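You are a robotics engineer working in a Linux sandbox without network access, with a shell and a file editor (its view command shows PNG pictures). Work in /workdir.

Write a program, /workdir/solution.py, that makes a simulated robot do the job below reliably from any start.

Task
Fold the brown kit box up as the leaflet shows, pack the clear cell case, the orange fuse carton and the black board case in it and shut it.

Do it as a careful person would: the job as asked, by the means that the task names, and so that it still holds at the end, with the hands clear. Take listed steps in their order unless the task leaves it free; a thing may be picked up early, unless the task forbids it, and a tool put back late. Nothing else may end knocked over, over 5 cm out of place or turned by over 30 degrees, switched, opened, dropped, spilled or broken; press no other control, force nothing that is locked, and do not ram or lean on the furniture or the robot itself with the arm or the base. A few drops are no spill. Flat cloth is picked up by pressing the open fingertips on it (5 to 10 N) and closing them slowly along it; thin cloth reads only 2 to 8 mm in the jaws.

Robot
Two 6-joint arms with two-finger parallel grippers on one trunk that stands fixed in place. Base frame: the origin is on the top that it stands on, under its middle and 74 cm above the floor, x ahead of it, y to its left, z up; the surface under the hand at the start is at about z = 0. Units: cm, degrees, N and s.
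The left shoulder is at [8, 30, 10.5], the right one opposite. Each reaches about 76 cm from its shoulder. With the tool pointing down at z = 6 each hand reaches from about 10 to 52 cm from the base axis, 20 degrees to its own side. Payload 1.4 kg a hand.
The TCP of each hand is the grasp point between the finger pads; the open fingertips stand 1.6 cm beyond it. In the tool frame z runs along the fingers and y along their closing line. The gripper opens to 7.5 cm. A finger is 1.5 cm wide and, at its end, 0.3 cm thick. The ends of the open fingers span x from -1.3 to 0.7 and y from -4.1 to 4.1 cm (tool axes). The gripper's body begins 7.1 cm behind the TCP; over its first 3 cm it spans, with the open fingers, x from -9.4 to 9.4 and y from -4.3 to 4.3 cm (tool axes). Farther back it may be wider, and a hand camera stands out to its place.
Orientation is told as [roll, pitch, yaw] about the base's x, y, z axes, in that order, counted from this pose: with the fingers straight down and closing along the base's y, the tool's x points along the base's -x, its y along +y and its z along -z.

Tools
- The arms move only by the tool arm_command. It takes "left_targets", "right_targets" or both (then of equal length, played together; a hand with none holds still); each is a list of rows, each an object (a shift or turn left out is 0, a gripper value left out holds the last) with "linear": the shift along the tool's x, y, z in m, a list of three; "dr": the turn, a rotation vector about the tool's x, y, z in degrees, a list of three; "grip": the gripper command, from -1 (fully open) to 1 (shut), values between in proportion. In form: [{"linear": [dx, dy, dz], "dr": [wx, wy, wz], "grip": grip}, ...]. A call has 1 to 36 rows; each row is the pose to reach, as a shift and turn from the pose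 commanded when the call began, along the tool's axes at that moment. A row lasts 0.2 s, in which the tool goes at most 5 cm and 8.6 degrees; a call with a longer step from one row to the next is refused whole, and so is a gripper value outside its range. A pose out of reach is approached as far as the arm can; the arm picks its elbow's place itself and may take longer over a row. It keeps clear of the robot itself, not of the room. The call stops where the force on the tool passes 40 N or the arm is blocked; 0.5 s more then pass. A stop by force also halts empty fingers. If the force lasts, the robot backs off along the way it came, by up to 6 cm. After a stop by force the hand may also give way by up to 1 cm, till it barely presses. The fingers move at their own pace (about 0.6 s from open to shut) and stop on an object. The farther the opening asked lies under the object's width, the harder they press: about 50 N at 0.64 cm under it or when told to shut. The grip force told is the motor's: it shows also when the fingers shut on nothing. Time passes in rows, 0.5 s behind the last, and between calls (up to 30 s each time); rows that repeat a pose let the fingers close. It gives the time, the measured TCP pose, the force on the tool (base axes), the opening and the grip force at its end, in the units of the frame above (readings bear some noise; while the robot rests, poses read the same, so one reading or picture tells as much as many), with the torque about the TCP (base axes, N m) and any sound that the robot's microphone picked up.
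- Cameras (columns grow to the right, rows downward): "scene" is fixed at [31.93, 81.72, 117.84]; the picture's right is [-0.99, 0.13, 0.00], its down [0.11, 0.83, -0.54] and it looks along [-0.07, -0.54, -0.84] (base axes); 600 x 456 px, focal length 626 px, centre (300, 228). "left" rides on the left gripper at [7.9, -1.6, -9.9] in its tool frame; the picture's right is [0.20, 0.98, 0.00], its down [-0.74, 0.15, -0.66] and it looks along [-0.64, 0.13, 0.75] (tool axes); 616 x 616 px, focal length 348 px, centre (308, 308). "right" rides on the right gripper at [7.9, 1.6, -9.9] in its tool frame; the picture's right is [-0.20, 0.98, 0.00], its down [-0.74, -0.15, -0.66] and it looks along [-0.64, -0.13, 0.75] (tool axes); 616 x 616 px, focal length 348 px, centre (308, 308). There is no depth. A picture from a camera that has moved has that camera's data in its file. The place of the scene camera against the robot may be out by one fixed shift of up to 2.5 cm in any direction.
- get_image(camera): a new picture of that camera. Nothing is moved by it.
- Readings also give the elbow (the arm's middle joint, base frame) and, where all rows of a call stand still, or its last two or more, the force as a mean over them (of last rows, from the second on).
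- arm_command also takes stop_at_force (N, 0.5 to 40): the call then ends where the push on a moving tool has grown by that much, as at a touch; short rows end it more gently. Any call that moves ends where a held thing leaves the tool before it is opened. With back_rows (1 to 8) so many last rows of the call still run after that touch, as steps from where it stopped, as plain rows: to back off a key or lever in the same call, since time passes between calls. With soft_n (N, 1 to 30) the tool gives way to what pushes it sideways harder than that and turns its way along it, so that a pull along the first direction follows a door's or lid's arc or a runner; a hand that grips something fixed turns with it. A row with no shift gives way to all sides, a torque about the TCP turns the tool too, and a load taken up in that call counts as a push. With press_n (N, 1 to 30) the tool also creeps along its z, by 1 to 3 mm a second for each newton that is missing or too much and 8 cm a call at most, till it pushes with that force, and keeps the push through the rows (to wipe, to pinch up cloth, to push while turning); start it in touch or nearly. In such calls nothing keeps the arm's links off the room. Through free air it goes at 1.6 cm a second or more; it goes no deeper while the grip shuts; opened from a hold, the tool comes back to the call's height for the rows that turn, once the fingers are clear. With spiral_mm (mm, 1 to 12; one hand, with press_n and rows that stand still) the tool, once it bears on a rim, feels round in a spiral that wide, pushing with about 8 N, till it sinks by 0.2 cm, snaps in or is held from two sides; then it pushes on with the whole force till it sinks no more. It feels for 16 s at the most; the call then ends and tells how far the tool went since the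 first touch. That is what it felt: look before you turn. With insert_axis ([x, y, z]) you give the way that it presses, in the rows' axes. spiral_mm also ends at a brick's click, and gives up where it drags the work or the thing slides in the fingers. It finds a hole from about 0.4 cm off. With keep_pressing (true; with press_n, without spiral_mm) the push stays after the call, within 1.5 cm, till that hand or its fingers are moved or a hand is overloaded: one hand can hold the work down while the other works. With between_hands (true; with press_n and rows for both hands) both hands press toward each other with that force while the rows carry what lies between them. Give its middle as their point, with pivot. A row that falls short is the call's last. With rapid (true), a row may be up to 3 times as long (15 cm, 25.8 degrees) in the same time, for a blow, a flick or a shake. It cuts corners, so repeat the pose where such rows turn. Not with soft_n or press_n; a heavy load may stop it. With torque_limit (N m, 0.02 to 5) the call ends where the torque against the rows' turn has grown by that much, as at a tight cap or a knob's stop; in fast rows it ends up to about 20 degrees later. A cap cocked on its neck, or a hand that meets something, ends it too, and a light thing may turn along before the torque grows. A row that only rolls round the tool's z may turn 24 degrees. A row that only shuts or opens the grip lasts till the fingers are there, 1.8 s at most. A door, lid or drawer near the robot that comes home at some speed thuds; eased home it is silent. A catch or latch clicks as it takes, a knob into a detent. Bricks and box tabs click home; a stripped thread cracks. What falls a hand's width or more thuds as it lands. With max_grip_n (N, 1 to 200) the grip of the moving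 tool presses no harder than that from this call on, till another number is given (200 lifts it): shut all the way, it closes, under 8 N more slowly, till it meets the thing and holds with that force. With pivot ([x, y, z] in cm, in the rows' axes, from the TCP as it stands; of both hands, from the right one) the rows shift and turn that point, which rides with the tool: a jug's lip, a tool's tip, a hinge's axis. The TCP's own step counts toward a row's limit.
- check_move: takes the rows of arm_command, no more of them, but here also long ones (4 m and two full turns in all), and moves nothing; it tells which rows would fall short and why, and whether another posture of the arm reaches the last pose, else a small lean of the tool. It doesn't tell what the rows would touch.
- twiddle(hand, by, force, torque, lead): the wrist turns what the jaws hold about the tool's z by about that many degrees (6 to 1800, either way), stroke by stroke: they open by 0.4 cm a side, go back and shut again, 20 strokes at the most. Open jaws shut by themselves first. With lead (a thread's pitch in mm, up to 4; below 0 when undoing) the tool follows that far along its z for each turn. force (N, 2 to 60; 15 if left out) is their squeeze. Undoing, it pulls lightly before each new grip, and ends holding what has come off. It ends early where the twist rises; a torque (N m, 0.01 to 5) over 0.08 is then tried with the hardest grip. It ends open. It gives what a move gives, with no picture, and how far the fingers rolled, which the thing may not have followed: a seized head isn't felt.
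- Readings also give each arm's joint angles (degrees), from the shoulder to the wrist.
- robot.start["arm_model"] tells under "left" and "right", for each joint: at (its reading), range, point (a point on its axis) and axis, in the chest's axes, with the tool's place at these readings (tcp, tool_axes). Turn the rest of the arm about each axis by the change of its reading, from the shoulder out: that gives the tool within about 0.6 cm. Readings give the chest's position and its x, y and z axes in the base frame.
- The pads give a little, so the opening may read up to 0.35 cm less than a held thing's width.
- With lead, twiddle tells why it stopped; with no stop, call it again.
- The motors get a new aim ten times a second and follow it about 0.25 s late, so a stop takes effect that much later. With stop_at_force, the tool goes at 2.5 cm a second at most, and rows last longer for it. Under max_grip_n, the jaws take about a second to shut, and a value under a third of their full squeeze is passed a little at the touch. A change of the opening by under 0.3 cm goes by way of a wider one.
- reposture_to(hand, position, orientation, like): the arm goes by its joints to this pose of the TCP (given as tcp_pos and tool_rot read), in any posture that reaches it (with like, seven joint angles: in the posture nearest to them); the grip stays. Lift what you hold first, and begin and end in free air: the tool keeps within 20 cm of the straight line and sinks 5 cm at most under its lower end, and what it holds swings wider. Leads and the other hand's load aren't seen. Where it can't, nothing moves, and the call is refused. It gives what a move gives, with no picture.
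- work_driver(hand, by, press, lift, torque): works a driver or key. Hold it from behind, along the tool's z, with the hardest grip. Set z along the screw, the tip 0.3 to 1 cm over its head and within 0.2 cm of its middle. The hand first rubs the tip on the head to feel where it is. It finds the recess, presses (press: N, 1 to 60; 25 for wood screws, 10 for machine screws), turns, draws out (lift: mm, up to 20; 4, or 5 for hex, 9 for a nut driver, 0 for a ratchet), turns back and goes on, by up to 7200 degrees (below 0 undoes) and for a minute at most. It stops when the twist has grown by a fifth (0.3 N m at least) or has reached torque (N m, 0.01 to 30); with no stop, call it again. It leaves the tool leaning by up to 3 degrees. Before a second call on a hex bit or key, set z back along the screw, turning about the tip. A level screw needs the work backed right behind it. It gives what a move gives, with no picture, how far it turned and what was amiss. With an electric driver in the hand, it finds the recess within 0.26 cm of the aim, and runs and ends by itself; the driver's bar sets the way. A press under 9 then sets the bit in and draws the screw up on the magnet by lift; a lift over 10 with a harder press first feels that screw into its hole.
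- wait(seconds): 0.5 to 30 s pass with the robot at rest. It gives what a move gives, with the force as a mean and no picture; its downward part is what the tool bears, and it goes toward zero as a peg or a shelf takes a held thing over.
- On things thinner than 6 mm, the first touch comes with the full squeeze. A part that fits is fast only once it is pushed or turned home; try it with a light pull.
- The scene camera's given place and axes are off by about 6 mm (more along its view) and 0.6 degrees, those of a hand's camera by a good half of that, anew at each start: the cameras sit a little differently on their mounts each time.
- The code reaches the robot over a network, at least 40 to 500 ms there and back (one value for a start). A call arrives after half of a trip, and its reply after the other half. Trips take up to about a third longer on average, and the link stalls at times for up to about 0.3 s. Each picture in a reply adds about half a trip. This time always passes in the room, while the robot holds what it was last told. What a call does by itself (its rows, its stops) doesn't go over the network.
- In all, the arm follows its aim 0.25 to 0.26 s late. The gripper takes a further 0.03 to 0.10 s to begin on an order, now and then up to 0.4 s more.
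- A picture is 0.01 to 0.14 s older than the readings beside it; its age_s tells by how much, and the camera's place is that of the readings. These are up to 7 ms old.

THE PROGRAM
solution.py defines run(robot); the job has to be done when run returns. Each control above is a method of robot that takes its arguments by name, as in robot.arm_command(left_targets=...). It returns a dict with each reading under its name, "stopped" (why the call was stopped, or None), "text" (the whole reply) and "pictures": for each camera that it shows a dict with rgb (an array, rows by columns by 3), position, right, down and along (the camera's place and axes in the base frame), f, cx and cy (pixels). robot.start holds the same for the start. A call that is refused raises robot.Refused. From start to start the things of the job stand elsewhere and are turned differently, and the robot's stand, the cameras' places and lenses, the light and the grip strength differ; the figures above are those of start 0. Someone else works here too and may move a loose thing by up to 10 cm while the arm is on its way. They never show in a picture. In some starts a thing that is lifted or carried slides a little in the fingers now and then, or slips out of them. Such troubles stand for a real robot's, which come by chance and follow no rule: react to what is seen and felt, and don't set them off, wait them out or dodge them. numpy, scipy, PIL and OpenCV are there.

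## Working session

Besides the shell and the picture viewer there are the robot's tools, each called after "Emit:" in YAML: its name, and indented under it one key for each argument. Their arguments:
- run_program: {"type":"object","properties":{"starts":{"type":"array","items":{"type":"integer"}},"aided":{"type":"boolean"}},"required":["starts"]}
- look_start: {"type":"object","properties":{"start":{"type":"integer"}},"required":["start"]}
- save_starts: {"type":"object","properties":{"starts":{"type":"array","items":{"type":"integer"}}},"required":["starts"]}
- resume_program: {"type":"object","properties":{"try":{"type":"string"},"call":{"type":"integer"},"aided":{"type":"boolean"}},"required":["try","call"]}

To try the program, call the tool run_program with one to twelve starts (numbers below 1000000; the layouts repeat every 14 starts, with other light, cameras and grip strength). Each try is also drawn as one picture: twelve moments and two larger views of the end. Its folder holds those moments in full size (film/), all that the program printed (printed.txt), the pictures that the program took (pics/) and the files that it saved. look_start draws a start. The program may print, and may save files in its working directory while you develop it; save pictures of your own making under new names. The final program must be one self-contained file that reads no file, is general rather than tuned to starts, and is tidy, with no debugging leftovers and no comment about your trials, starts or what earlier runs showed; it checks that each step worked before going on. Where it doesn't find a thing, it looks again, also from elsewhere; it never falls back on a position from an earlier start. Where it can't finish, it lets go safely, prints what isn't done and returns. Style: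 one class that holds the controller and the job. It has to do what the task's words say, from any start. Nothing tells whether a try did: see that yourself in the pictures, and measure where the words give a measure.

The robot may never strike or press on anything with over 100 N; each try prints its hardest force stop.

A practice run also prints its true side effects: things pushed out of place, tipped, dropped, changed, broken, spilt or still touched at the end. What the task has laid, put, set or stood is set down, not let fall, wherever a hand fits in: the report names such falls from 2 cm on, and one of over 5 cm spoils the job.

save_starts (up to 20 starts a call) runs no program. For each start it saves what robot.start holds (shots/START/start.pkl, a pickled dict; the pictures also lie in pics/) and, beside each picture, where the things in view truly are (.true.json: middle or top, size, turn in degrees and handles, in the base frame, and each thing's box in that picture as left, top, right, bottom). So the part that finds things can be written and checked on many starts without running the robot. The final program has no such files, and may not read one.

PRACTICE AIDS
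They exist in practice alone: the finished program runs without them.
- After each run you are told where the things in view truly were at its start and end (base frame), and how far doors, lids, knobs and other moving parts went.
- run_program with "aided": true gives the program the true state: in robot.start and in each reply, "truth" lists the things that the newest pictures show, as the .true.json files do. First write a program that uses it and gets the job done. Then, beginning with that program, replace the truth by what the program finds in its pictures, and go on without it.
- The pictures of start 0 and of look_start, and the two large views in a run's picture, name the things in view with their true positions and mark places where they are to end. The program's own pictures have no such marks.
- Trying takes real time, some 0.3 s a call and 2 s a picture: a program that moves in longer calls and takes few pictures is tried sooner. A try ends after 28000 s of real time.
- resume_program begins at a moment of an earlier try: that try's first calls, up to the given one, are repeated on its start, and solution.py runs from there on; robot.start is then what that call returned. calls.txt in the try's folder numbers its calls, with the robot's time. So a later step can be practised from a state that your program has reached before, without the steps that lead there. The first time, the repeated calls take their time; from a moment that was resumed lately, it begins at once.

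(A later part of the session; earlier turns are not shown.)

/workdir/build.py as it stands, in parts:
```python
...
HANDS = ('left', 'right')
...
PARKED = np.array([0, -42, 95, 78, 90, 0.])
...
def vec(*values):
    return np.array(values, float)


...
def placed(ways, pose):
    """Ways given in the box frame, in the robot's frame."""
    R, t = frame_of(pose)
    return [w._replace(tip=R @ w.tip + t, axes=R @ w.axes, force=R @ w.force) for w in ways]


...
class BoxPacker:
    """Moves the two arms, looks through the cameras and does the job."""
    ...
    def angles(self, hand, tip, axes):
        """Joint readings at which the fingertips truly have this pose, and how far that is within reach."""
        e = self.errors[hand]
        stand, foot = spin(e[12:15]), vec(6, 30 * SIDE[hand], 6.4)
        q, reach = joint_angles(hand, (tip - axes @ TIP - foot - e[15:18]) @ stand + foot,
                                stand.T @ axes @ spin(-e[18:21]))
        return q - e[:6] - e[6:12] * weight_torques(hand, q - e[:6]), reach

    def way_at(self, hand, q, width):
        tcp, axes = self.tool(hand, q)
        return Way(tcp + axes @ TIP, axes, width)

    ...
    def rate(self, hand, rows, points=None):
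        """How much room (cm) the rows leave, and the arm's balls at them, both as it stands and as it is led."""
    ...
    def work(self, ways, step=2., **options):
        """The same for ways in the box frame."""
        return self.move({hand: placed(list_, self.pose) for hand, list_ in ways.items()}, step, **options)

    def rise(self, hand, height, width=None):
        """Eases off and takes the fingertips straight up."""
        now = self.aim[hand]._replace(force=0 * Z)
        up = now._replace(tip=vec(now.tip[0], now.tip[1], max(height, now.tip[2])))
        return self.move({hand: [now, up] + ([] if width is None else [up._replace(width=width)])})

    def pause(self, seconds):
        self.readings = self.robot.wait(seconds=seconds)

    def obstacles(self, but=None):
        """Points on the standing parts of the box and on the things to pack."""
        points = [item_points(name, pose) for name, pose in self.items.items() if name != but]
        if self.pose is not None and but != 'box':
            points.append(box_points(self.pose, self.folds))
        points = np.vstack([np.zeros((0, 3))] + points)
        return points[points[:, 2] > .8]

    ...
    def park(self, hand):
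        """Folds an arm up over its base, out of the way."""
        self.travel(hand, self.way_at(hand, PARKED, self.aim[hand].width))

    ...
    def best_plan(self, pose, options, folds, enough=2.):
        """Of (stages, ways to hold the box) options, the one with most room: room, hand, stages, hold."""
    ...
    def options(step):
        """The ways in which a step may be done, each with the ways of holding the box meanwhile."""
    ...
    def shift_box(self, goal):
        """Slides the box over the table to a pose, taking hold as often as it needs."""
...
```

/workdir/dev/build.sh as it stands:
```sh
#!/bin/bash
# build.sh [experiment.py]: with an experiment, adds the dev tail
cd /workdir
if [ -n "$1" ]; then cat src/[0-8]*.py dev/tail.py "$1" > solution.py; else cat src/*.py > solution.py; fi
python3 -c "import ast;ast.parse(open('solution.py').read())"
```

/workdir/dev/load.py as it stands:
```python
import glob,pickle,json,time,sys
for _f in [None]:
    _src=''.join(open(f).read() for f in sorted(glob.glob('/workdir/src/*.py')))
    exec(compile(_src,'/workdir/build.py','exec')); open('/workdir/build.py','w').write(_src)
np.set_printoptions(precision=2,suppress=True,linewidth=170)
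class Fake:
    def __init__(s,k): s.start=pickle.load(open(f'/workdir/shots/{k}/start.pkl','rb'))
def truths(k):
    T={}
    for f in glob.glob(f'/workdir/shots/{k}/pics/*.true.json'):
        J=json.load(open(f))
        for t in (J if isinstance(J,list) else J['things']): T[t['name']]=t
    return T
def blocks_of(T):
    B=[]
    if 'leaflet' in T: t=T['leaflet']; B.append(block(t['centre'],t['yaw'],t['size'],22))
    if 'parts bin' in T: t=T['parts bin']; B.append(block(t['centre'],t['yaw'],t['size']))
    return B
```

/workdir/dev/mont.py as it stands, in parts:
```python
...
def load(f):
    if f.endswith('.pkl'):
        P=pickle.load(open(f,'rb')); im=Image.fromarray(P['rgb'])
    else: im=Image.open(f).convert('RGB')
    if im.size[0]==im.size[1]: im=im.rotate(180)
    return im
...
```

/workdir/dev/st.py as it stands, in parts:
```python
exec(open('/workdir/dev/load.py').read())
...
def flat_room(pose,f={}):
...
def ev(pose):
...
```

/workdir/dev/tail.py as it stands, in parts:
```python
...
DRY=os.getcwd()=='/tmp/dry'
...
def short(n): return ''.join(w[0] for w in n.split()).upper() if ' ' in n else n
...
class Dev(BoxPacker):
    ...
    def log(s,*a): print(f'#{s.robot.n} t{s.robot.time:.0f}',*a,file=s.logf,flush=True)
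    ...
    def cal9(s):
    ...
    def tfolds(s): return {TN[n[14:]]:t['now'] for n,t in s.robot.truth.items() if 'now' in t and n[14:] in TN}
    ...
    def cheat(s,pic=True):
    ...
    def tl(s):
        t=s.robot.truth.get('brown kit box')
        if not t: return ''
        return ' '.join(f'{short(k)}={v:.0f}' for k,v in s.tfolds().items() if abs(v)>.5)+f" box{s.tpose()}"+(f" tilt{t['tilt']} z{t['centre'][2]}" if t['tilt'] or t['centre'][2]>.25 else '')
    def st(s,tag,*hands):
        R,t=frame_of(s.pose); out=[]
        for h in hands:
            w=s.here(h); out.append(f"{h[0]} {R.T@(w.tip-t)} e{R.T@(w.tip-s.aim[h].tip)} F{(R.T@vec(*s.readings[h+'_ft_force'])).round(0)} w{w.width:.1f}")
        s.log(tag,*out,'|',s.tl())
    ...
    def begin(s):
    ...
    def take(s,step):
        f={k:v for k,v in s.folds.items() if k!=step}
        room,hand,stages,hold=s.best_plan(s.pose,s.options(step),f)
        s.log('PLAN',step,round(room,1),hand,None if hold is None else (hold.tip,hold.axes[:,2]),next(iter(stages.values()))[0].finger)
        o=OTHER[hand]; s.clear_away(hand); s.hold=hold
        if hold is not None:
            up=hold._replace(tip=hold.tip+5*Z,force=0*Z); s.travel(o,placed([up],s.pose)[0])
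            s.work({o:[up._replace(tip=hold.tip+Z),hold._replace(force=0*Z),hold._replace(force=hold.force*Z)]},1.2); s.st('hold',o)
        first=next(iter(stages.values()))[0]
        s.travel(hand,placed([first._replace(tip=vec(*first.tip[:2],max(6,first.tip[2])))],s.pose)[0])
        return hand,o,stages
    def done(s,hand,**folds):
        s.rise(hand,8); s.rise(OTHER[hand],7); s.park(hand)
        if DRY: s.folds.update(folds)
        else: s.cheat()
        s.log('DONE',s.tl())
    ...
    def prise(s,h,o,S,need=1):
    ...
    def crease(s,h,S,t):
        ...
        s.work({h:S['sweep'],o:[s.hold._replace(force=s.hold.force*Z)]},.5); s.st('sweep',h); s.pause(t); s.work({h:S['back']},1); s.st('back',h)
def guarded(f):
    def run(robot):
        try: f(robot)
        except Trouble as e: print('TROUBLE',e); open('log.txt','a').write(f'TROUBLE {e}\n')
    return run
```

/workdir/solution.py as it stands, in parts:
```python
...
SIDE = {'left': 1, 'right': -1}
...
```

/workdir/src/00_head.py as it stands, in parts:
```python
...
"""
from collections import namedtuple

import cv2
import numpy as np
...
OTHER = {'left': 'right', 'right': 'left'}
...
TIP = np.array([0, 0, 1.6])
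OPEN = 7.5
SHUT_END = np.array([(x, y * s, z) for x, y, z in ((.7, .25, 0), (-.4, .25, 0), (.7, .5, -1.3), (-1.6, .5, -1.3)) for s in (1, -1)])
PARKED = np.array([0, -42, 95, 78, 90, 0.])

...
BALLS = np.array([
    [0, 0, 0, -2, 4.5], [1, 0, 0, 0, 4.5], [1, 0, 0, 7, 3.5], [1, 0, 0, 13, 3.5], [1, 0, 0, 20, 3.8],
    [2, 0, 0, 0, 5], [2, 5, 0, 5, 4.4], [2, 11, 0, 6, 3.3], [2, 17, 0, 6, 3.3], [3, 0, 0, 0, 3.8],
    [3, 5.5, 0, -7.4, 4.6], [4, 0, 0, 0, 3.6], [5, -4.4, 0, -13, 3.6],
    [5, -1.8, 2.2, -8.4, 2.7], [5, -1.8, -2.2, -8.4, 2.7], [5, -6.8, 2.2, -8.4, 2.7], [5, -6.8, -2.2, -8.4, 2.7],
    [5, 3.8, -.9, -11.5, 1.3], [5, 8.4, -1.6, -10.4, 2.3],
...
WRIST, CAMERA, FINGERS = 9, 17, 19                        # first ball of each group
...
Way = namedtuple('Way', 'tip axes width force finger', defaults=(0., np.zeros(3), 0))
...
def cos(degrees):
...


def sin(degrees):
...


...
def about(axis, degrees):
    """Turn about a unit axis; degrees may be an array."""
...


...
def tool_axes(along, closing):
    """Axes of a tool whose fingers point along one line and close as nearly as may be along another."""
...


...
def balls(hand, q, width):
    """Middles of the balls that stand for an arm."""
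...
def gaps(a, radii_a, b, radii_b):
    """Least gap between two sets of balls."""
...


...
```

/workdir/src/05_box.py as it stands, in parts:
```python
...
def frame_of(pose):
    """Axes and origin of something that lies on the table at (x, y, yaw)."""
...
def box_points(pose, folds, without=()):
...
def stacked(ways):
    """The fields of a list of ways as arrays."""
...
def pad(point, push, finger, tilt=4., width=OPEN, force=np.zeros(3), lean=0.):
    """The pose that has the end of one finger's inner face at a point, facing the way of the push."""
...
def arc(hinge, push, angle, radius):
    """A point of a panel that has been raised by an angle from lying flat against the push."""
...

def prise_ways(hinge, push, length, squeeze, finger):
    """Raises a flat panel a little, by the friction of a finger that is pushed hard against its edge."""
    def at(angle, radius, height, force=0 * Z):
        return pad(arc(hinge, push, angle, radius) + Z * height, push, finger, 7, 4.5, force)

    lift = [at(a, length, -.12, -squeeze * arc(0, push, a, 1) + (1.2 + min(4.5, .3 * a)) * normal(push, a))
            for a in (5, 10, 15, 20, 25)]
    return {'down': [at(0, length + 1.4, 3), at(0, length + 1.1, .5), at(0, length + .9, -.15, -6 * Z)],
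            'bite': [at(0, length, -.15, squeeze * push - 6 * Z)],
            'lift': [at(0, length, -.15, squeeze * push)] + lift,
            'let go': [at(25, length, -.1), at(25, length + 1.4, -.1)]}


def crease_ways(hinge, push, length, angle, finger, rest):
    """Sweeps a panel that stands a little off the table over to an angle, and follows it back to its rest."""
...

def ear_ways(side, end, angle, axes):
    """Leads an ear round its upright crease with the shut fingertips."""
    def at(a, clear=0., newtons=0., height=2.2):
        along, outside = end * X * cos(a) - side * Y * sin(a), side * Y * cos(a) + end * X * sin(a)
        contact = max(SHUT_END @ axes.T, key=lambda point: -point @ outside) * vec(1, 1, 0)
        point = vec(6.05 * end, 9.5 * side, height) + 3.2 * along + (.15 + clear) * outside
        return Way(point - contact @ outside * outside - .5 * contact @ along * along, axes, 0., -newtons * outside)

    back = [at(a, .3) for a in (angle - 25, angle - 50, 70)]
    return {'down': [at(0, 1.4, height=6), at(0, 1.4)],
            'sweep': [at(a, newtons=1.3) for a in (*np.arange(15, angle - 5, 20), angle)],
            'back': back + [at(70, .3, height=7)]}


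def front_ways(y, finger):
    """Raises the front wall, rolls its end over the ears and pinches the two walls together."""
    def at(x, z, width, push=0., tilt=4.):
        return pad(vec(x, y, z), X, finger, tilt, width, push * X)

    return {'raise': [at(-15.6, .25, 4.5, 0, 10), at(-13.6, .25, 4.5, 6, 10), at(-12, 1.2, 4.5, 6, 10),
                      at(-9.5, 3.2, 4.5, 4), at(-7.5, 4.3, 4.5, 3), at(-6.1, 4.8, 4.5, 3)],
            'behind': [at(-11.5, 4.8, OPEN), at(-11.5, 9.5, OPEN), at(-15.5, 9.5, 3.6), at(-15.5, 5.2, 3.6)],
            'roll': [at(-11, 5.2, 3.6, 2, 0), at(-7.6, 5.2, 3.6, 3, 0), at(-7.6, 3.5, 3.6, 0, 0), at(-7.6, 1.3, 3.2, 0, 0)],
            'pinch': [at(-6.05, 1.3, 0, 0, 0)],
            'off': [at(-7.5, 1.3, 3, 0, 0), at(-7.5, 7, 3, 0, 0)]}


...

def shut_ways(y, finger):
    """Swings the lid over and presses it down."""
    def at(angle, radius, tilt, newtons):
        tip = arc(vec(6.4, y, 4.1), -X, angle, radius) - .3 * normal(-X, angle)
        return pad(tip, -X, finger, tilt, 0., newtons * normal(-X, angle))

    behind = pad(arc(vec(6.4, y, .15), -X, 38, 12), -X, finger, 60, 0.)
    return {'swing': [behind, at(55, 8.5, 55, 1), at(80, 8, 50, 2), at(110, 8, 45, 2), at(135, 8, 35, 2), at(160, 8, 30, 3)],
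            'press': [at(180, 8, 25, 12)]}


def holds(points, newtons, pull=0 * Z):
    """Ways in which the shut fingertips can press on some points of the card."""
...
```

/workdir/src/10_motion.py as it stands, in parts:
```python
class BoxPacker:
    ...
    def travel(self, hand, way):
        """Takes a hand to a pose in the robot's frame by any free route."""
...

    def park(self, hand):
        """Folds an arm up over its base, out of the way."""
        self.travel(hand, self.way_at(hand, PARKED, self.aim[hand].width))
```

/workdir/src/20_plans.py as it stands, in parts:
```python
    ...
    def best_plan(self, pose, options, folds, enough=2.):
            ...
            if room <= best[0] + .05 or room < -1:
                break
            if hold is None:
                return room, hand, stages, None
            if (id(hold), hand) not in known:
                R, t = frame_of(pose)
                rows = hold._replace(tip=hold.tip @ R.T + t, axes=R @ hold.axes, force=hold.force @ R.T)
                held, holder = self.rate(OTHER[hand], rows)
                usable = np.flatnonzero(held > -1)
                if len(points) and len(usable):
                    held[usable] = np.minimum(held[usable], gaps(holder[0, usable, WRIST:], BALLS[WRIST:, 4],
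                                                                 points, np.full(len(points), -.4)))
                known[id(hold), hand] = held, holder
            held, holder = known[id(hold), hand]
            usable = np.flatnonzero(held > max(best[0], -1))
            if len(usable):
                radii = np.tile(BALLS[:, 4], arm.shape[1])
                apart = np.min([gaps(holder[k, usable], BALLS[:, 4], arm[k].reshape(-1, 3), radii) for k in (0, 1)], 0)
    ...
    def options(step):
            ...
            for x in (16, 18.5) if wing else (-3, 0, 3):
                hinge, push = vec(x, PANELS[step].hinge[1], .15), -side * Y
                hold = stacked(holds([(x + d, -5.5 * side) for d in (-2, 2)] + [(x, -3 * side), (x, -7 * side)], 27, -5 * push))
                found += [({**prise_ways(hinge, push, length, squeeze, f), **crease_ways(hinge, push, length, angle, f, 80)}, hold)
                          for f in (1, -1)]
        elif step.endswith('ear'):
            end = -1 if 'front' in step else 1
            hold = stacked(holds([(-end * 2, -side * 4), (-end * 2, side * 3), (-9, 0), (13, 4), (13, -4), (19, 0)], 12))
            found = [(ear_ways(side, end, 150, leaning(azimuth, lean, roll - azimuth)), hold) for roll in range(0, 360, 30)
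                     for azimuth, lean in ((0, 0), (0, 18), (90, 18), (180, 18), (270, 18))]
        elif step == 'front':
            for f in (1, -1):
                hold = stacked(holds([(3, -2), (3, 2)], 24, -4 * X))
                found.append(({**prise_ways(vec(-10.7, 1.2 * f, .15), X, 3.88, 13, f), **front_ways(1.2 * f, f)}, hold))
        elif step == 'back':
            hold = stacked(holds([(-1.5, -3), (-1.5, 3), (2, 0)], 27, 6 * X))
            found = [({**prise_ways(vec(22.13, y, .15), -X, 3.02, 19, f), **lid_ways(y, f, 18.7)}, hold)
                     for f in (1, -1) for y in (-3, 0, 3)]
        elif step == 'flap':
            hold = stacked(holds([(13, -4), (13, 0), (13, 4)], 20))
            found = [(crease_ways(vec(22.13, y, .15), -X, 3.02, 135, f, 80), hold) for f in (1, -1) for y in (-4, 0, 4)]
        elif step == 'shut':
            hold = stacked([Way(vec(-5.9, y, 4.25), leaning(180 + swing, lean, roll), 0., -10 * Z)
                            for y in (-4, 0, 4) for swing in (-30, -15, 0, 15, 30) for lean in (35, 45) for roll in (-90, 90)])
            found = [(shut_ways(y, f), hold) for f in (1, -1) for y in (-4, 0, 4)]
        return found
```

```bash
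cd /workdir; export OMP_NUM_THREADS=1; python3 - <<'E'
p='src/05_box.py'; s=open(p).read()
s=s.replace("def prise_ways(hinge, push, length, squeeze, finger):","def prise_ways(hinge, push, length, squeeze, finger, angle=25):")
s=s.replace("for a in (5, 10, 15, 20, 25)]","for a in np.linspace(5, angle, 5)]")
s=s.replace("'let go': [at(25, length, -.1), at(25, length + 1.4, -.1)]}","'let go': [at(angle, length, -.1), at(angle, length + 1.4, -.1)]}")
old=s[s.index("def front_ways"):s.index("def shut_ways")]
new='''def chain_ways(hinge, push, reach, finger, angle):
    """Stands up a row of panels whose end is a little off the table."""
    def at(a, overlap, newtons):
        tip = arc(hinge, push, a, reach) - overlap * Z if a < 70 else arc(hinge, push, a, reach - overlap)
        return pad(tip, push, finger, 20, 4.5, newtons * (push + .25 * Z * (a < 25)))

    start = [pad(arc(hinge, push, 0, reach + r) + h * Z, push, finger, 20, 4.5, -n * Z) for r, h, n in ((1.6, 3, 0), (1.3, -.1, 4))]
    force = 30 / reach
    return {'under': start + [at(0, .1, 1.8 * force)._replace(force=1.8 * force * push - 3 * Z)],
            'raise': [at(8, .4, 1.8 * force), at(18, .8, 1.6 * force), at(32, 1.4, 1.3 * force), at(50, 2, force),
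                      at(70, 2.2, force), at(angle, 2.2, force)]}


def roll_ways(y, finger):
    """Rolls the end of the raised front wall over the ears and pinches the two walls together."""
    def at(x, z, width, push=0., tilt=0.):
        return pad(vec(x, y, z), X, finger, tilt, width, push * X)

    return {'behind': [at(-11, 4.5, 4.5, 0, 20), at(-13, 9, 4.5, 0, 10), at(-18.5, 9, 3.6, 0, 10), at(-18.5, 2, 3.6, 0, 15)],
            'roll': [at(-15, 2.8, 3.6, 2, 15), at(-12, 4.6, 3.6, 3, 8), at(-10, 5.1, 3.6, 5), at(-7.6, 5.1, 3.6, 5)],
            'tuck': [at(-7.4, 3.5, 3.6, 1)._replace(force=-6 * Z), at(-7.4, 1.3, 3.2)._replace(force=-3 * Z)],
            'pinch': [at(-6.05, 1.3, 0)],
            'off': [at(-7.5, 1.3, 3), at(-7.5, 7, 3)]}


'''
s=s.replace(old,new); open(p,'w').write(s)
p='src/20_plans.py'; s=open(p).read()
old=s[s.index("                hold = stacked(holds([(3, -2), (3, 2)]"):s.index("        elif step == 'shut'")]
new='''                found.append(({**prise_ways(vec(-10.85, 1.2 * f, .15), X, 3.73, 20, f, 42),
                               **chain_ways(vec(-6.4, 1.2 * f, .15), X, 8.1, f, 95), **roll_ways(1.2 * f, f)}, hold))
        elif step == 'back':
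            hold = stacked(holds([(-1.5, -3), (-1.5, 3), (2, 0)], 14, 2 * X))
            found = [(chain_ways(vec(6.4, y, .15), -X, 18.6, f, 95), hold) for f in (1, -1) for y in (-3, 0, 3)]
        elif step == 'flap':
            hold = stacked(holds([(13, -4), (13, 0), (13, 4)], 27, 5 * X))
            found = [({**prise_ways(vec(22.13, y, .15), -X, 3.02, 22, f), **crease_ways(vec(22.13, y, .15), -X, 3.02, 135, f, 80)}, hold)
                     for f in (1, -1) for y in (-4, 0, 4)]
'''
s=s.replace(old,new)
s=s.replace("""        elif step == 'front':
""","""        elif step == 'front':
            hold = stacked(holds([(2, -2), (2, 2), (2, 0)], 27, -7 * X))
""")
open(p,'w').write(s)
E
cat > exp/e5.py <<'E'
@guarded
def run(robot):
    g=Dev(robot); g.begin()
    if DRY: g.pose=vec(23.7,12.5,168); g.folds={'left side':82,'right side':80}; g.items={}
    for step in ('left front ear','left back ear','right front ear','right back ear'):
        h,o,S=g.take(step); g.work({h:S['down']}); g.crease(h,S,6); g.done(h,**{step:80})
    g.shift_box(vec(21,15,90))
    h,o,S=g.take('front'); g.prise(h,o,S,0); g.pause(4); g.st('held',h); g.work({h:S['let go']},1.5); g.st('let go',h)
    g.work({h:S['under'],o:[g.hold._replace(force=g.hold.force*Z)]},1.); g.st('under',h)
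    for w in S['raise']: g.work({h:[w]},.5); g.st('raise',h)
    g.pause(3); g.work({h:S['behind']}); g.st('behind',h)
    for k in ('roll','tuck','pinch'):
        for w in S[k]: g.work({h:[w]},.7); g.st(k,h)
    g.pause(2); g.st('pinched',h); g.work({h:S['off']}); g.done(h)
E
dev/build.sh exp/e5.py; python3 dev/dry.py 9; grep -E "PLAN|DONE|TROU|slide" /tmp/dry/log.txt | cut -c1-150; sed -n 105,112p runs/029_start9/calls.txt; head -3 runs/029_start9/calls.txt
```

```text
TROUBLE the right arm has no free way
#7 t8 PLAN left front ear 2.0 left (array([13. ,  4. ,  0.3]), array([-0.1, -0.2, -1. ])) 0
#17 t43 DONE  box[  20.9  -14.1 -131. ]
#17 t43 PLAN left back ear 2.0 right (array([-9. ,  0. ,  0.3]), array([ 0.2, -0. , -1. ])) 0
#28 t80 DONE  box[  20.9  -14.1 -131. ]
#28 t80 PLAN right front ear 2.0 left (array([13. ,  4. ,  0.3]), array([-0.1, -0.2, -1. ])) 0
#39 t122 DONE  box[  20.9  -14.1 -131. ]
#39 t122 PLAN right back ear 1.9 left (array([-9. ,  0. ,  0.3]), array([ 0.1, -0.2, -1. ])) 0
TROUBLE the right arm has no free way
105 317.7 s wait
106 320.6 s arm_command
107 321.7 s arm_command
108 325.0 s arm_command
109 327.6 s arm_command
110 327.8 s get_image
111 335.4 s arm_command
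112 339.0 s arm_command
1 0.1 s get_image
2 1.3 s arm_command
3 4.9 s arm_command
```

```bash
cd /workdir; export OMP_NUM_THREADS=1; cat > /tmp/a.py <<'E'
exec(open('/workdir/dev/load.py').read())
exec(open('/workdir/dev/tail.py').read())
g=BoxPacker(Fake(9)); Dev.cal9(g); g.blocks=blocks_of(truths(9))
g.pose=vec(23.7,12.5,168); g.folds={'left side':82,'right side':80,'left front ear':80,'left back ear':80,'right front ear':80}
for h in HANDS: g.wanted[h]=g.sent[h]=PARKED.copy(); g.aim[h]=g.way_at(h,PARKED,0.)
room,hand,stages,hold=g.best_plan(g.pose,g.options('right back ear'),g.folds)
up=placed([hold._replace(tip=hold.tip+5*Z)],g.pose)[0]; q=g.angles('right',up.tip,up.axes)[0]; print(q,up.tip,g.room('right',q,0.,g.obstacles()))
up=placed([hold],g.pose)[0]; q=g.angles('right',up.tip,up.axes)[0]; print(q,up.tip,g.room('right',q,0.,g.obstacles()))
E
python3 /tmp/a.py
```

```text
[48.5 62.4 23.5 90.6 78.  33.5] [32.5 10.6  5.3] 4.122161186262579
[48.5 57.7 44.1 74.7 78.  33.6] [32.5 10.6  0.3] 2.506692323401489
```

```bash
cd /workdir; export OMP_NUM_THREADS=1; python3 - <<'E'
p='src/20_plans.py'; s=open(p).read()
s=s.replace("""                usable = np.flatnonzero(held > -1)
                if len(points)""","""                held = np.minimum(held, self.rate(OTHER[hand], rows._replace(tip=rows.tip + HOVER, force=0 * rows.force))[0])
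                usable = np.flatnonzero(held > -1)
                if len(points)""")
open(p,'w').write(s)
p='src/00_head.py'; s=open(p).read()
s=s.replace("OPEN = 7.5\n","OPEN = 7.5\nHOVER = 3.2 * Z\n")
open(p,'w').write(s)
p='dev/tail.py'; s=open(p).read()
s=s.replace("hold.tip+5*Z","hold.tip+HOVER").replace("first._replace(tip=vec(*first.tip[:2],max(6,first.tip[2])))","first")
s=s.replace("s.rise(hand,8); s.rise(OTHER[hand],7); s.park(hand)","s.rise(OTHER[hand],3.5); s.park(hand)")
open(p,'w').write(s)
E
dev/build.sh exp/e5.py; python3 dev/dry.py 9; grep -E "PLAN|DONE|TROU|slide" /tmp/dry/log.txt | cut -c1-150
```

```text
#7 t8 PLAN left front ear 2.0 left (array([13. ,  4. ,  0.3]), array([-0.1, -0.2, -1. ])) 0
#16 t41 DONE  box[  20.9  -14.1 -131. ]
#16 t41 PLAN left back ear 2.0 right (array([-9. ,  0. ,  0.3]), array([ 0.2, -0. , -1. ])) 0
#26 t76 DONE  box[  20.9  -14.1 -131. ]
#26 t76 PLAN right front ear 2.0 left (array([13. ,  4. ,  0.3]), array([-0.1, -0.2, -1. ])) 0
#36 t116 DONE  box[  20.9  -14.1 -131. ]
#36 t116 PLAN right back ear 1.8 left (array([-9. ,  0. ,  0.3]), array([-0. , -0.4, -0.9])) 0
#46 t154 DONE  box[  20.9  -14.1 -131. ]
#46 t154 slide left [ 0.  -9.3  1.7] [ 0.  0. -1.] 17
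#54 t170 PLAN front 1.3 right (array([2. , 0. , 0.3]), array([-0.4,  0.2, -0.9])) 1
#83 t242 DONE  box[  20.9  -14.1 -131. ]
```

Emit:
resume_program:
  try: "029_start9"
  call: 110
  aided: true

```text
start 9: the program ran to its end; ended at 588 s after 85 calls; force stops 0; side effects: none; picture: runs/030_start9/film.png
truly, at the start (base frame, cm): brown kit box middle [20.9, -14.1, 0.2], turned 139.0 degrees; clear cell case middle [0.9, -11.5, 1.2], turned 148.0 degrees; brown kit box inside top [20.8, -14.3, 0.3], turned 139.0 degrees; orange fuse carton middle [20.2, 21.5, 1.4], turned -114.0 degrees; black board case middle [10.8, -47.2, 1.1], turned 38.0 degrees; parts bin middle [53.5, 35.0, 6.3], turned -90.0 degrees; brown kit box left side middle [29.2, -21.5, 0.2], turned to 0.0 degrees (shut 90.0, open 0.0); brown kit box left front ear middle [34.8, -15.1, 0.2], turned to 0.0 degrees (shut 90.0, open 0.0); brown kit box left back ear middle [23.7, -27.7, 0.2], turned to 0.0 degrees (shut 90.0, open 0.0); leaflet middle [54.7, -15.6, 13.3], turned -85.0 degrees; brown kit box left lid wing middle [17.6, -33.2, 0.2], turned to 0.0 degrees (shut 90.0, open 0.0); brown kit box front wall middle [26.4, -7.8, 0.2], turned to -0.0 degrees (shut 90.0, open 0.0); brown kit box back wall middle [15.3, -20.4, 0.2], turned to -0.0 degrees (shut 90.0, open 0.0); brown kit box wall top middle [27.9, -6.1, 0.2], turned to -0.0 degrees (shut 90.0, open 0.0); brown kit box inner wall middle [29.4, -4.4, 0.2], turned to 0.0 degrees (shut 90.0, open 0.0); brown kit box lid middle [10.2, -26.3, 0.2], turned to -0.0 degrees (shut 90.0, open 0.0)
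truly, at the end (base frame, cm): brown kit box middle [21.1, 15.1, 0.2], turned -1.0 degrees; clear cell case middle [21.6, -48.1, 1.2], turned 30.0 degrees; brown kit box inside top [21.1, 15.2, 0.3], turned -1.0 degrees; orange fuse carton middle [31.6, -42.1, 1.4], turned -180.0 degrees; brown kit box back wall middle [21.2, 23.4, 0.2], turned to 0.0 degrees (shut 90.0, open 0.0); brown kit box right side middle [30.8, 14.9, 2.0], turned to 74.1 degrees (shut 90.0, open 0.0); brown kit box right back ear middle [30.1, 23.1, 2.2], turned to 20.0 degrees (shut 90.0, open 0.0); brown kit box left back ear middle [13.9, 21.2, 2.4], turned to 89.3 degrees (shut 90.0, open 0.0); brown kit box front wall middle [21.0, 6.7, 0.2], turned to 0.1 degrees (shut 90.0, open 0.0); brown kit box left side middle [11.6, 15.2, 2.1], turned to 80.7 degrees (shut 90.0, open 0.0); brown kit box right front ear middle [30.1, 6.5, 2.2], turned to 14.1 degrees (shut 90.0, open 0.0); brown kit box left front ear middle [13.9, 9.1, 2.5], turned to 91.5 degrees (shut 90.0, open 0.0); brown kit box wall top middle [21.0, 4.4, 0.2], turned to 0.5 degrees (shut 90.0, open 0.0); brown kit box lid middle [21.3, 31.3, 0.2], turned to -0.0 degrees (shut 90.0, open 0.0); brown kit box inner wall middle [20.9, 2.1, 0.2], turned to 0.6 degrees (shut 90.0, open 0.0); brown kit box right lid wing middle [31.4, 31.4, 0.2], turned to 0.3 degrees (shut 90.0, open 0.0)
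truly, parts that move: brown kit box left side turns from 90 (shut) to 0 (open) degrees: 0 at the start, 0 to 85.5 on the way, 80.7 at the end; brown kit box left front ear turns from 90 (shut) to 0 (open) degrees: 0 at the start, -0.9 to 155.8 on the way, 91.5 at the end; brown kit box left back ear turns from 90 (shut) to 0 (open) degrees: 0 at the start, -0.9 to 153.1 on the way, 89.3 at the end; brown kit box left lid wing turns from 90 (shut) to 0 (open) degrees: 0 at the start, 0 to 0.6 on the way, 0.6 at the end; brown kit box front wall turns from 90 (shut) to 0 (open) degrees: -0 at the start, -5.6 to 3.2 on the way, 0.1 at the end; brown kit box back wall turns from 90 (shut) to 0 (open) degrees: -0 at the start, -0.5 to 1.7 on the way, 0 at the end; brown kit box wall top turns from 90 (shut) to 0 (open) degrees: -0 at the start, -0 to 7.2 on the way, 0.5 at the end; brown kit box inner wall turns from 90 (shut) to 0 (open) degrees: 0 at the start, 0 to 7.1 on the way, 0.6 at the end
```

```bash
cd /workdir; d=$(ls -d runs/* | tail -1); ls -l --time-style=full-iso $d | awk '{print $7,$9}' | tr '\n' ' '; echo; cut -c1-200 $d/log.txt | sed 's/ LW=1//; s/ box\[/ [/'
```

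```text
  00:00:00.000000000 calls.txt 18:10:33.253281064 film 00:00:00.000000000 film.png 18:09:59.881279844 log.txt 18:09:59.871318586 pics 18:01:48.432274889 printed.txt 18:01:47.903976990 solution.py 
#5 t338 PLAN left front ear 2.0 left (array([13. ,  4. ,  0.3]), array([-0.1, -0.2, -1. ])) 0
#7 t346 hold r [12.9  4.2  0.2] e[-0.1  0.2 -0.1] F[-1.  0. 14.] w0.0 | LS=82 LBE=-1 LFE=-1 RS=80 RBE=-1 RFE=-1 [ 23.7  12.5 168. ]
#10 t357 sweep l [-3.9  7.8  2.2] e[-0.4  0.8 -0. ] F[-5.  1. -1.] w0.0 | LS=70 LBE=-1 LFE=155 front=-1 RS=80 RBE=-1 RFE=-1 [ 23.7  12.9 169. ]
#12 t366 back l [-8.1  6.5  6.8] e[ 0.1 -0.  -0.2] F[ 0.  1. -4.] w0.0 | LS=70 LBE=-1 LFE=92 RS=80 RBE=-1 RFE=-1 [ 23.7  12.9 169. ]
#15 t374 DONE LS=70 LBE=-1 LFE=92 RS=80 RBE=-1 RFE=-1 [ 23.7  12.9 169. ]
#15 t374 PLAN left back ear 2.0 right (array([-9. ,  0. ,  0.3]), array([ 0.2, -0. , -1. ])) 0
#18 t387 hold l [-9.1 -0.1 -0. ] e[-0.1 -0.1 -0.3] F[-1. -1. 14.] w0.0 | LS=70 LBE=-1 LFE=92 RS=80 RBE=-1 RFE=-1 [ 23.7  12.9 169. ]
#21 t397 sweep r [4.7 7.3 2.2] e[0.3 0.3 0. ] F[-1. -6.  2.] w0.0 | LS=86 LBE=153 LFE=92 RS=80 RBE=-1 RFE=-1 [ 23.7  12.9 169. ]
#23 t407 back r [9.5 7.4 6.7] e[ 0.3  0.2 -0.3] F[-0.  1. -3.] w0.0 | LS=81 LBE=90 LFE=92 RS=80 RBE=-1 RFE=-1 [ 23.7  12.9 169. ]
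#26 t413 DONE LS=81 LBE=90 LFE=92 RS=80 RBE=-1 RFE=-1 [ 23.7  12.9 169. ]
#26 t413 PLAN right front ear 2.1 left (array([13. ,  4. ,  0.3]), array([-0. , -0.2, -1. ])) 0
#29 t426 hold r [13.   4.1  0.3] e[-0.   0.1 -0. ] F[-0. -4. 16.] w0.0 | LS=81 LBE=90 LFE=92 RS=80 RBE=-1 RFE=-1 [ 23.7  12.9 169. ]
#32 t436 sweep l [-7.7 -8.2  2.5] e[-3.8 -1.   0.3] F[-13.  -0.   1.] w0.0 | LS=81 LBE=90 back=2 LFE=92 front=-6 rim=1 RS=102 inner=1 RBE=-1 RFE=31 [ 23.4  13.2 171. ] tilt2 z0.4
#34 t446 back l [-8.3 -7.4  6.8] e[ 0.  -0.3 -0.2] F[ 1. -1. -3.] w0.0 | LS=81 LBE=89 LFE=92 front=-1 rim=1 RS=80 inner=1 RBE=-1 RFE=14 [ 23.4  13.1 170. ]
#37 t451 DONE LS=81 LBE=89 LFE=92 front=-1 rim=1 RS=80 inner=1 RBE=-1 RFE=14 [ 23.4  13.1 170. ]
#37 t451 PLAN right back ear 1.9 left (array([13. ,  4. ,  0.3]), array([-0.2, -0.1, -1. ])) 0
#39 t456 hold r [13.2  4.1  0.2] e[ 0.2  0.1 -0.1] F[ 1. -4. 15.] w0.0 | LS=81 LBE=89 LFE=92 front=-1 rim=1 RS=80 inner=1 RBE=-1 RFE=14 [ 23.5  13.1 170. ]
#42 t467 sweep l [ 6.1 -7.4  2.4] e[ 1.9 -1.2  0.2] F[ 7. -0. -0.] w0.0 | LS=81 LBE=89 LFE=92 rim=1 RS=95 inner=1 RBE=37 RFE=14 [ 24.   10.9 163. ]
#44 t477 back l [ 8.9 -6.5  6.9] e[ 0.  -0.2 -0.1] F[-1. -1. -3.] w0.0 | LS=81 LBE=89 LFE=92 rim=1 RS=80 inner=1 RBE=20 RFE=13 [ 24.   10.9 163. ]
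#47 t482 DONE LS=81 LBE=89 LFE=92 rim=1 RS=80 inner=1 RBE=20 RFE=13 [ 24.   10.9 163. ]
#47 t482 slide left [ 0.  -9.3  1.7] [ 0.  0. -1.] 16
#52 t501 found left wanted [ 23.6  11.6 138.7] is [ 23.9  11.6 139. ]
#53 t502 found left wanted [ 22.5  12.9 114.3] is [ 22.8  12.7 115. ]
#54 t504 found left wanted [21. 15. 90.] is [21.1 14.9 90. ]
#55 t507 found left wanted [21.1 14.9 90. ] is [21.1 14.9 90. ]
#55 t507 PLAN front 1.8 right (array([ 2. , -2. ,  0.3]), array([-0.4,  0.2, -0.9])) 1
#58 t520 hold l [ 2.3 -1.7 -0.2] e[ 0.3  0.3 -0.5] F[-1. -2. 25.] w0.0 | LS=81 LBE=89 LFE=92 rim=1 RS=80 inner=1 RBE=20 RFE=13 [21.1 14.9 90. ]
#61 t530 bite r [-11.9   2.    0.3] e[0.5 0.8 0. ] F[-24.   1.   6.] w4.7 | LS=81 LBE=89 LFE=92 rim=1 RS=80 inner=1 RBE=20 RFE=13 [21.1 14.9 90. ]
#62 t536 lift r [-11.7   2.2   1. ] e[-0.3  1.  -1.8] F[-21.   1.   1.] w4.6 | LS=81 LBE=89 LFE=92 rim=7 RS=80 inner=7 RBE=20 RFE=13 [21.1 15.  90. ]
#63 t541 held r [-11.6   2.2   1. ] e[-0.2  1.  -1.8] F[-21.   1.   2.] w4.6 | LS=81 LBE=89 LFE=92 rim=7 RS=80 inner=7 RBE=20 RFE=13 [21.1 15.1 89. ]
#64 t543 let go r [-12.1   1.3   3.8] e[0.3 0.1 0. ] F[ 5. -1.  2.] w4.5 | LS=81 LBE=89 LFE=92 rim=1 RS=76 inner=1 RBE=20 RFE=14 [21.1 15.1 89. ]
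#65 t546 under r [-12.3   1.8   0.8] e[ 0.1  0.6 -0. ] F[-14.   4.   3.] w4.5 | LS=81 LBE=89 LFE=92 RS=76 RBE=20 RFE=14 [21.1 15.1 89. ]
#66 t547 raise r [-12.2   1.7   1.5] e[ 0.1  0.5 -0.2] F[-7.  1. -5.] w4.5 | LS=81 LBE=89 LFE=92 front=3 rim=1 RS=76 inner=1 RBE=20 RFE=14 [21.1 15.1 89. ]
#67 t548 raise r [-8.9  0.8  4.5] e[ 3.  -0.4  1.9] F[-2. -1. -3.] w4.5 | LS=81 LBE=89 LFE=92 RS=74 inner=1 RBE=20 RFE=14 [21.1 15.1 89. ]
#68 t550 raise r [-7.9  0.8  5.7] e[ 3.3 -0.4  1.8] F[-5.  1. -2.] w4.5 | LS=81 LBE=89 LFE=92 RS=74 inner=1 RBE=20 RFE=14 [21.1 15.1 89. ]
#69 t552 raise r [-7.   1.1  6.4] e[ 2.5 -0.1  1.2] F[-6.  1. -2.] w4.5 | LS=81 LBE=89 LFE=92 RS=74 inner=1 RBE=20 RFE=14 [21.1 15.1 89. ]
#70 t554 raise r [-3.7  1.3  7.6] e[2.6 0.1 1.2] F[-5.  1. -2.] w4.5 | LS=81 LBE=89 LFE=92 RS=74 inner=1 RBE=20 RFE=14 [21.1 15.1 89. ]
#71 t556 raise r [-1.2  1.3  8.1] e[2.5 0.1 1.3] F[-6.  2. -1.] w4.5 | LS=81 LBE=89 LFE=92 RS=74 inner=1 RBE=20 RFE=14 [21.1 15.1 89. ]
#73 t562 behind r [-16.7   1.2   2.5] e[ 0.  -0.   0.1] F[1. 1. 3.] w3.6 | LS=81 LBE=89 LFE=92 RS=74 inner=1 RBE=20 RFE=14 [21.1 15.1 89. ]
#74 t564 roll r [-12.3   1.3   3.6] e[0.9 0.1 0.3] F[-7.  1. -2.] w3.6 | LS=81 LBE=89 LFE=92 RS=74 inner=1 RBE=20 RFE=14 [21.1 15.1 89. ]
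#75 t566 roll r [-7.9  1.2  5.5] e[2.3 0.  0.6] F[-8.  1. -3.] w3.6 | LS=81 LBE=89 LFE=92 RS=74 inner=1 RBE=20 RFE=14 [21.1 15.1 89. ]
#76 t568 roll r [-4.4  1.1  5.9] e[ 3.8 -0.1  0.8] F[-10.   3.  -3.] w3.6 | LS=81 LBE=89 LFE=92 RS=74 inner=1 RBE=20 RFE=14 [21.1 15.1 89. ]
#77 t569 roll r [-2.1  1.   6. ] e[ 3.7 -0.2  0.9] F[-6.  1. -3.] w3.6 | LS=81 LBE=89 LFE=92 RS=74 inner=1 RBE=20 RFE=14 [21.1 15.1 89. ]
#78 t570 tuck r [-5.4  1.7  2. ] e[ 0.2  0.5 -1.5] F[1. 0. 1.] w3.6 | LS=81 LBE=89 LFE=92 RS=74 inner=1 RBE=20 RFE=14 [21.1 15.1 89. ]
#79 t572 tuck r [-5.8  1.7  0.4] e[ 0.   0.5 -0.9] F[ 2. -0.  2.] w3.2 | LS=81 LBE=89 LFE=92 RS=74 inner=1 RBE=20 RFE=14 [21.1 15.1 89. ]
#80 t574 pinch r [-5.8  1.2  1.1] e[ 0.3  0.  -0.2] F[ 1.  0. -0.] w0.0 | LS=81 LBE=89 LFE=92 RS=74 inner=1 RBE=20 RFE=14 [21.1 15.1 89. ]
#81 t577 pinched r [-5.8  1.2  1.1] e[ 0.3  0.  -0.2] F[ 5. -1. -0.] w0.0 | LS=81 LBE=89 LFE=92 RS=74 inner=1 RBE=20 RFE=14 [21.1 15.1 89. ]
#85 t588 DONE LS=81 LBE=89 LFE=92 RS=74 inner=1 RBE=20 RFE=14 [21.1 15.1 89. ]
```

```bash
cd /workdir; export OMP_NUM_THREADS=1
python3 - <<'E'
p='src/05_box.py'; s=open(p).read()
old=s[s.index("def ear_ways"):s.index("def chain_ways")]
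new='''def finger_end(depth):
    """Corners of the shut fingers' last cm, from the tip, in the tool's axes."""
    return np.array([(x, s * (.25 + .17 * d), -d) for d in (0, depth) for x in (.7, -.4 - .9 * d) for s in (1, -1)])


def ear_ways(side, end, angle, facing, follow):
    """Leads an ear round its upright crease with the shut fingertips, low down so that the side stays put."""
    def outside(a):
        return side * Y * cos(a) + end * X * sin(a)

    def at(a, clear=0., newtons=0., above=0.):
        height, lean = np.interp(a, (35, 100), (1.3, 2.2)), np.interp(a, (30, 110), (20, 4))
        axes = about(np.cross(Z, outside(a)), lean) @ tool_axes(-Z, np.cross(Z, outside(facing + follow * a)))
        reach = (-finger_end(3.5 - height) @ axes.T @ outside(a)).max()
        tip = vec(6.05 * end, 9.45 * side, height + above) + 3.5 * outside(a + 90) + (.15 + clear + reach) * outside(a)
        return Way(tip, axes, 0., -newtons * outside(a))

    back = [at(a, .3) for a in (angle - 25, angle - 50, 70)]
    return {'down': [at(0, 1.6, above=4.5), at(0, 1.6)],
            'sweep': [at(a, newtons=1.2) for a in (*np.arange(15, angle - 5, 20), angle)],
            'back': back + [at(70, .3, above=4.5)]}


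def side_grip(side, x, closing, lean):
    """The jaws round a standing side."""
    return Way(vec(x, 9.4 * side, 1.3), about(Y, lean) @ tool_axes(-Z, closing * Y), 3.5)


def tipped(end, angle):
    """Turn and shift that tip the box over the crease of its front (-1) or back (1) wall."""
    R, hinge = about(Y, end * angle), vec(6.4 * end, 0, .15)
    return R, hinge - R @ hinge


'''
s=s.replace(old,new); open(p,'w').write(s)
p='src/00_head.py'; s=open(p).read()
s=''.join(l for l in s.splitlines(True) if not l.startswith('SHUT_END')); open(p,'w').write(s)
p='src/20_plans.py'; s=open(p).read()
old=s[s.index("            found = [(ear_ways(side"):s.index("        elif step == 'back'")]
new='''            found = [(ear_ways(side, end, 150, facing, follow), hold) for facing in (-30, 0, 30, 60, 85) for follow in (0, .4)]
        elif step == 'front':
            hold = stacked(holds([(2, -3), (2, 3), (3.5, 0)], 20, -2 * X))
            found = [({**chain_ways(vec(-6.4, 1.2 * f, .15), X, 8.1, f, 95), **roll_ways(1.2 * f, f)}, hold) for f in (1, -1)]
'''
s=s.replace(old,new)
s+='''
    def tip_plan(self, pose, folds, end, angle):
        """Room, hand, ways and the places swept for tipping the box by a side, so that the table bends a crease."""
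        R, t = frame_of(pose)
        card = box_points((0, 0, 0), folds)
        raised, angles = card[card[:, 0] * end < 6.4], np.linspace(0, angle, 6)
        swept = [(raised @ T.T + shift) @ R.T + t for T, shift in (tipped(end, a) for a in angles)]
        best = (-9., None, None, None)
        for side, closing, lean in product((1, -1), (1, -1), (0, 12, 24, 36)):
            grip = side_grip(side, 0, closing, -end * lean)
            grip = side_grip(side, end * (4.7 - (finger_end(2.4) @ grip.axes[0] * end).max()), closing, -end * lean)
            held = [Way(T @ grip.tip + shift, T @ grip.axes, 0., -3 * Z * (a > 0)) for a in angles for T, shift in [tipped(end, a)]]
            stages = {'down': [grip._replace(tip=grip.tip + 4.5 * Z), grip], 'tip': held}
            for hand in HANDS:
                room, arm = self.rate(hand, stacked(placed(stages['down'] + held, pose)))
                if room.min() > best[0]:
                    room = min(room.min(), *(gaps(middle[4:FINGERS], BALLS[4:FINGERS, 4], points, np.zeros(len(points)))
                                             for middle, points in zip(arm[0, 2:], swept)))
                    score = min(room, 2) - .15 * (4.7 - end * grip.tip[0])
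                    if score > best[0]:
                        best = score, hand, stages, np.vstack(swept + list(arm[0]))
        return best
'''
open(p,'w').write(s)
p='src/00_head.py'; s=open(p).read()
s=s.replace("from collections import namedtuple\n","from collections import namedtuple\nfrom itertools import product\n"); open(p,'w').write(s)
p='src/10_motion.py'; s=open(p).read()
old=s[s.index("    def park(self, hand):"):]
new='''    def park(self, hand, needed=None):
        """Folds an arm up over its base, turned away from the places that are needed, unless it is clear of them."""
        def gap(q):
            return gaps(balls(hand, q, OPEN)[2:], BALLS[2:, 4], needed, np.full(len(needed), 4.))

        q = PARKED
        if needed is not None:
            if gap(self.wanted[hand]) > 3 and self.aim[hand].tip[2] > 3:
                return
            q = max((PARKED + vec(turn, 0, 0, 0, 0, 0) for turn in (0, -30, 30, -60, -90)),
                    key=lambda q: min(gap(q), self.room(hand, q, OPEN), 3))
        self.travel(hand, self.way_at(hand, q, self.aim[hand].width))

'''
s=s.replace(old,new); open(p,'w').write(s)
p='dev/tail.py'; s=open(p).read()
s=s.replace("def guarded","""    def tip(s,end,angle,t):
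        room,h,S,need=s.tip_plan(s.pose,s.folds,end,angle); s.log('TIP',round(room,1),h,S['down'][1].tip,S['down'][1].axes[:,2])
        s.park(OTHER[h],need); s.travel(h,placed(S['down'],s.pose)[0]); s.work({h:S['down'][1:]}); s.work({h:S['tip'][:1]*2},max_grip_n=200); s.st('pinch',h)
        s.work({h:S['tip']}); s.st('tipped',h); s.pause(t); s.work({h:S['tip'][::-1]}); s.st('down',h); s.work({h:S['down'][::-1]}); 
        if not DRY: s.cheat()
        s.log('DONE',s.tl())
def guarded""")
s=s.replace("s.log('PLAN',step,round(room,1),hand,None if hold is None else (hold.tip,hold.axes[:,2]),next(iter(stages.values()))[0].finger)","w=next(iter(stages.values()))[0]; s.log('PLAN',step,round(room,1),hand,'x',w.axes[:,0],w.finger,'hold',hold.tip,hold.axes[:,2])")
s=s.replace("""' '.join(f'{short(k)}={v:.0f}' for k,v in s.tfolds().items() if abs(v)>.5)""","""s.changed()""")
s=s.replace("    def st(s,tag","""    def changed(s):
        now=s.tfolds(); old=s.__dict__.setdefault('seen',{}); out=[]
        for k,v in now.items():
            if abs(v-old.get(k,0))>1.5: out.append(f'{short(k)}={v:.0f}'); old[k]=v
        return ' '.join(out)
    def st(s,tag""")
open(p,'w').write(s)
E
cat > /tmp/a.py <<'E'
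__name__='x'
exec(open('/workdir/dev/st.py').read())
print(list(steps))
for pose in [(24,12,165),(24,12,150),(24,12,135),(21,12,120),(21,12,105),(21,15,90),(24,12,90),(24,15,-105)]:
    t=time.time(); print(pose,round(flat_room(pose),1),' '.join(f'{(h or "-")[0]}{r:.1f}' for r,h in ev(pose)),'tip',*['%.1f %s'%g.tip_plan(pose,{**S,**Ea},e,50)[:2] for e in (-1,1)],round(time.time()-t,1))
E
python3 /tmp/a.py
```

```text
['left side', 'right side', 'left front ear', 'left back ear', 'right front ear', 'right back ear', 'front', 'back', 'left wing', 'right wing', 'flap', 'shut']
(24, 12, 165) 0.5 r1.9 l1.4 --9.0 l0.9 l-1.0 l0.2 --9.0 l-0.6 --9.0 --9.0 --9.0 --9.0 tip 1.4 right 1.9 right 3.4
(24, 12, 150) 2.3 r2.0 l1.0 r0.4 l-0.8 --9.0 l1.8 --9.0 --9.0 --9.0 --9.0 --9.0 --9.0 tip 1.4 right 1.9 right 3.0
(24, 12, 135) 2.8 r1.7 l0.9 r1.8 r0.1 --9.0 l0.8 --9.0 --9.0 --9.0 --9.0 --9.0 --9.0 tip 0.8 right 1.6 right 2.7
(21, 12, 120) 4.4 r0.8 l1.4 l-0.8 l-0.6 --9.0 l0.1 r-0.0 --9.0 --9.0 --9.0 --9.0 --9.0 tip 1.9 right 1.9 left 2.7
(21, 12, 105) 4.5 r0.5 l1.6 l-0.2 --9.0 --9.0 --9.0 r1.0 --9.0 --9.0 --9.0 --9.0 --9.0 tip 1.6 right 1.9 left 2.0
(21, 15, 90) 4.5 l0.2 l1.5 --9.0 --9.0 --9.0 --9.0 r1.6 l0.1 --9.0 l-0.1 l0.3 --9.0 tip 1.5 left 1.9 left 1.8
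(24, 12, 90) 2.9 l0.6 l0.6 l-0.3 --9.0 --9.0 --9.0 r0.7 l0.9 --9.0 l-0.4 l0.9 l-0.9 tip 1.8 left 1.9 left 2.6
(24, 15, -105) 1.9 l-0.1 --9.0 --9.0 --9.0 --9.0 r1.8 l-0.2 r1.7 r1.6 r-0.5 r1.5 r0.3 tip 1.0 left 1.6 left 2.9
```

```bash
cd /workdir; export OMP_NUM_THREADS=1; cat > /tmp/a.py <<'E'
exec(open('/workdir/dev/load.py').read())
exec(open('/workdir/runs/030_start9/solution.py').read())
g=BoxPacker(Fake(9)); Dev.cal9(g); g.blocks=blocks_of(truths(9))
F={'left side':82,'right side':80}
for step,pose in (('left front ear',(23.7,12.5,168)),('left back ear',(23.7,12.9,169)),('right front ear',(23.7,12.9,169)),('right back ear',(23.5,13.1,170))):
    room,hand,stages,hold=g.best_plan(vec(*pose),g.options(step),F); F[step]=90
    A=stages['down'][0].axes; side=SIDE[step.split()[0]]; end=-1 if 'front' in step else 1
    b=-A[:,0]; w=-A[:,2]
    print(step,hand,'facing',np.degrees(np.arctan2(b[0]*end,b[1]*side)).round(),'wrist out',w[1]*side,'wrist end',w[0]*end)
E
python3 /tmp/a.py
```

```text
left front ear left facing 150.0 wrist out -0.0 wrist end 0.0
left back ear right facing -90.0 wrist out -0.0 wrist end -0.0
right front ear left facing -180.0 wrist out 0.0 wrist end 0.0
right back ear left facing -29.0 wrist out -3.78436673043415e-17 wrist end -0.3090169943749474
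```

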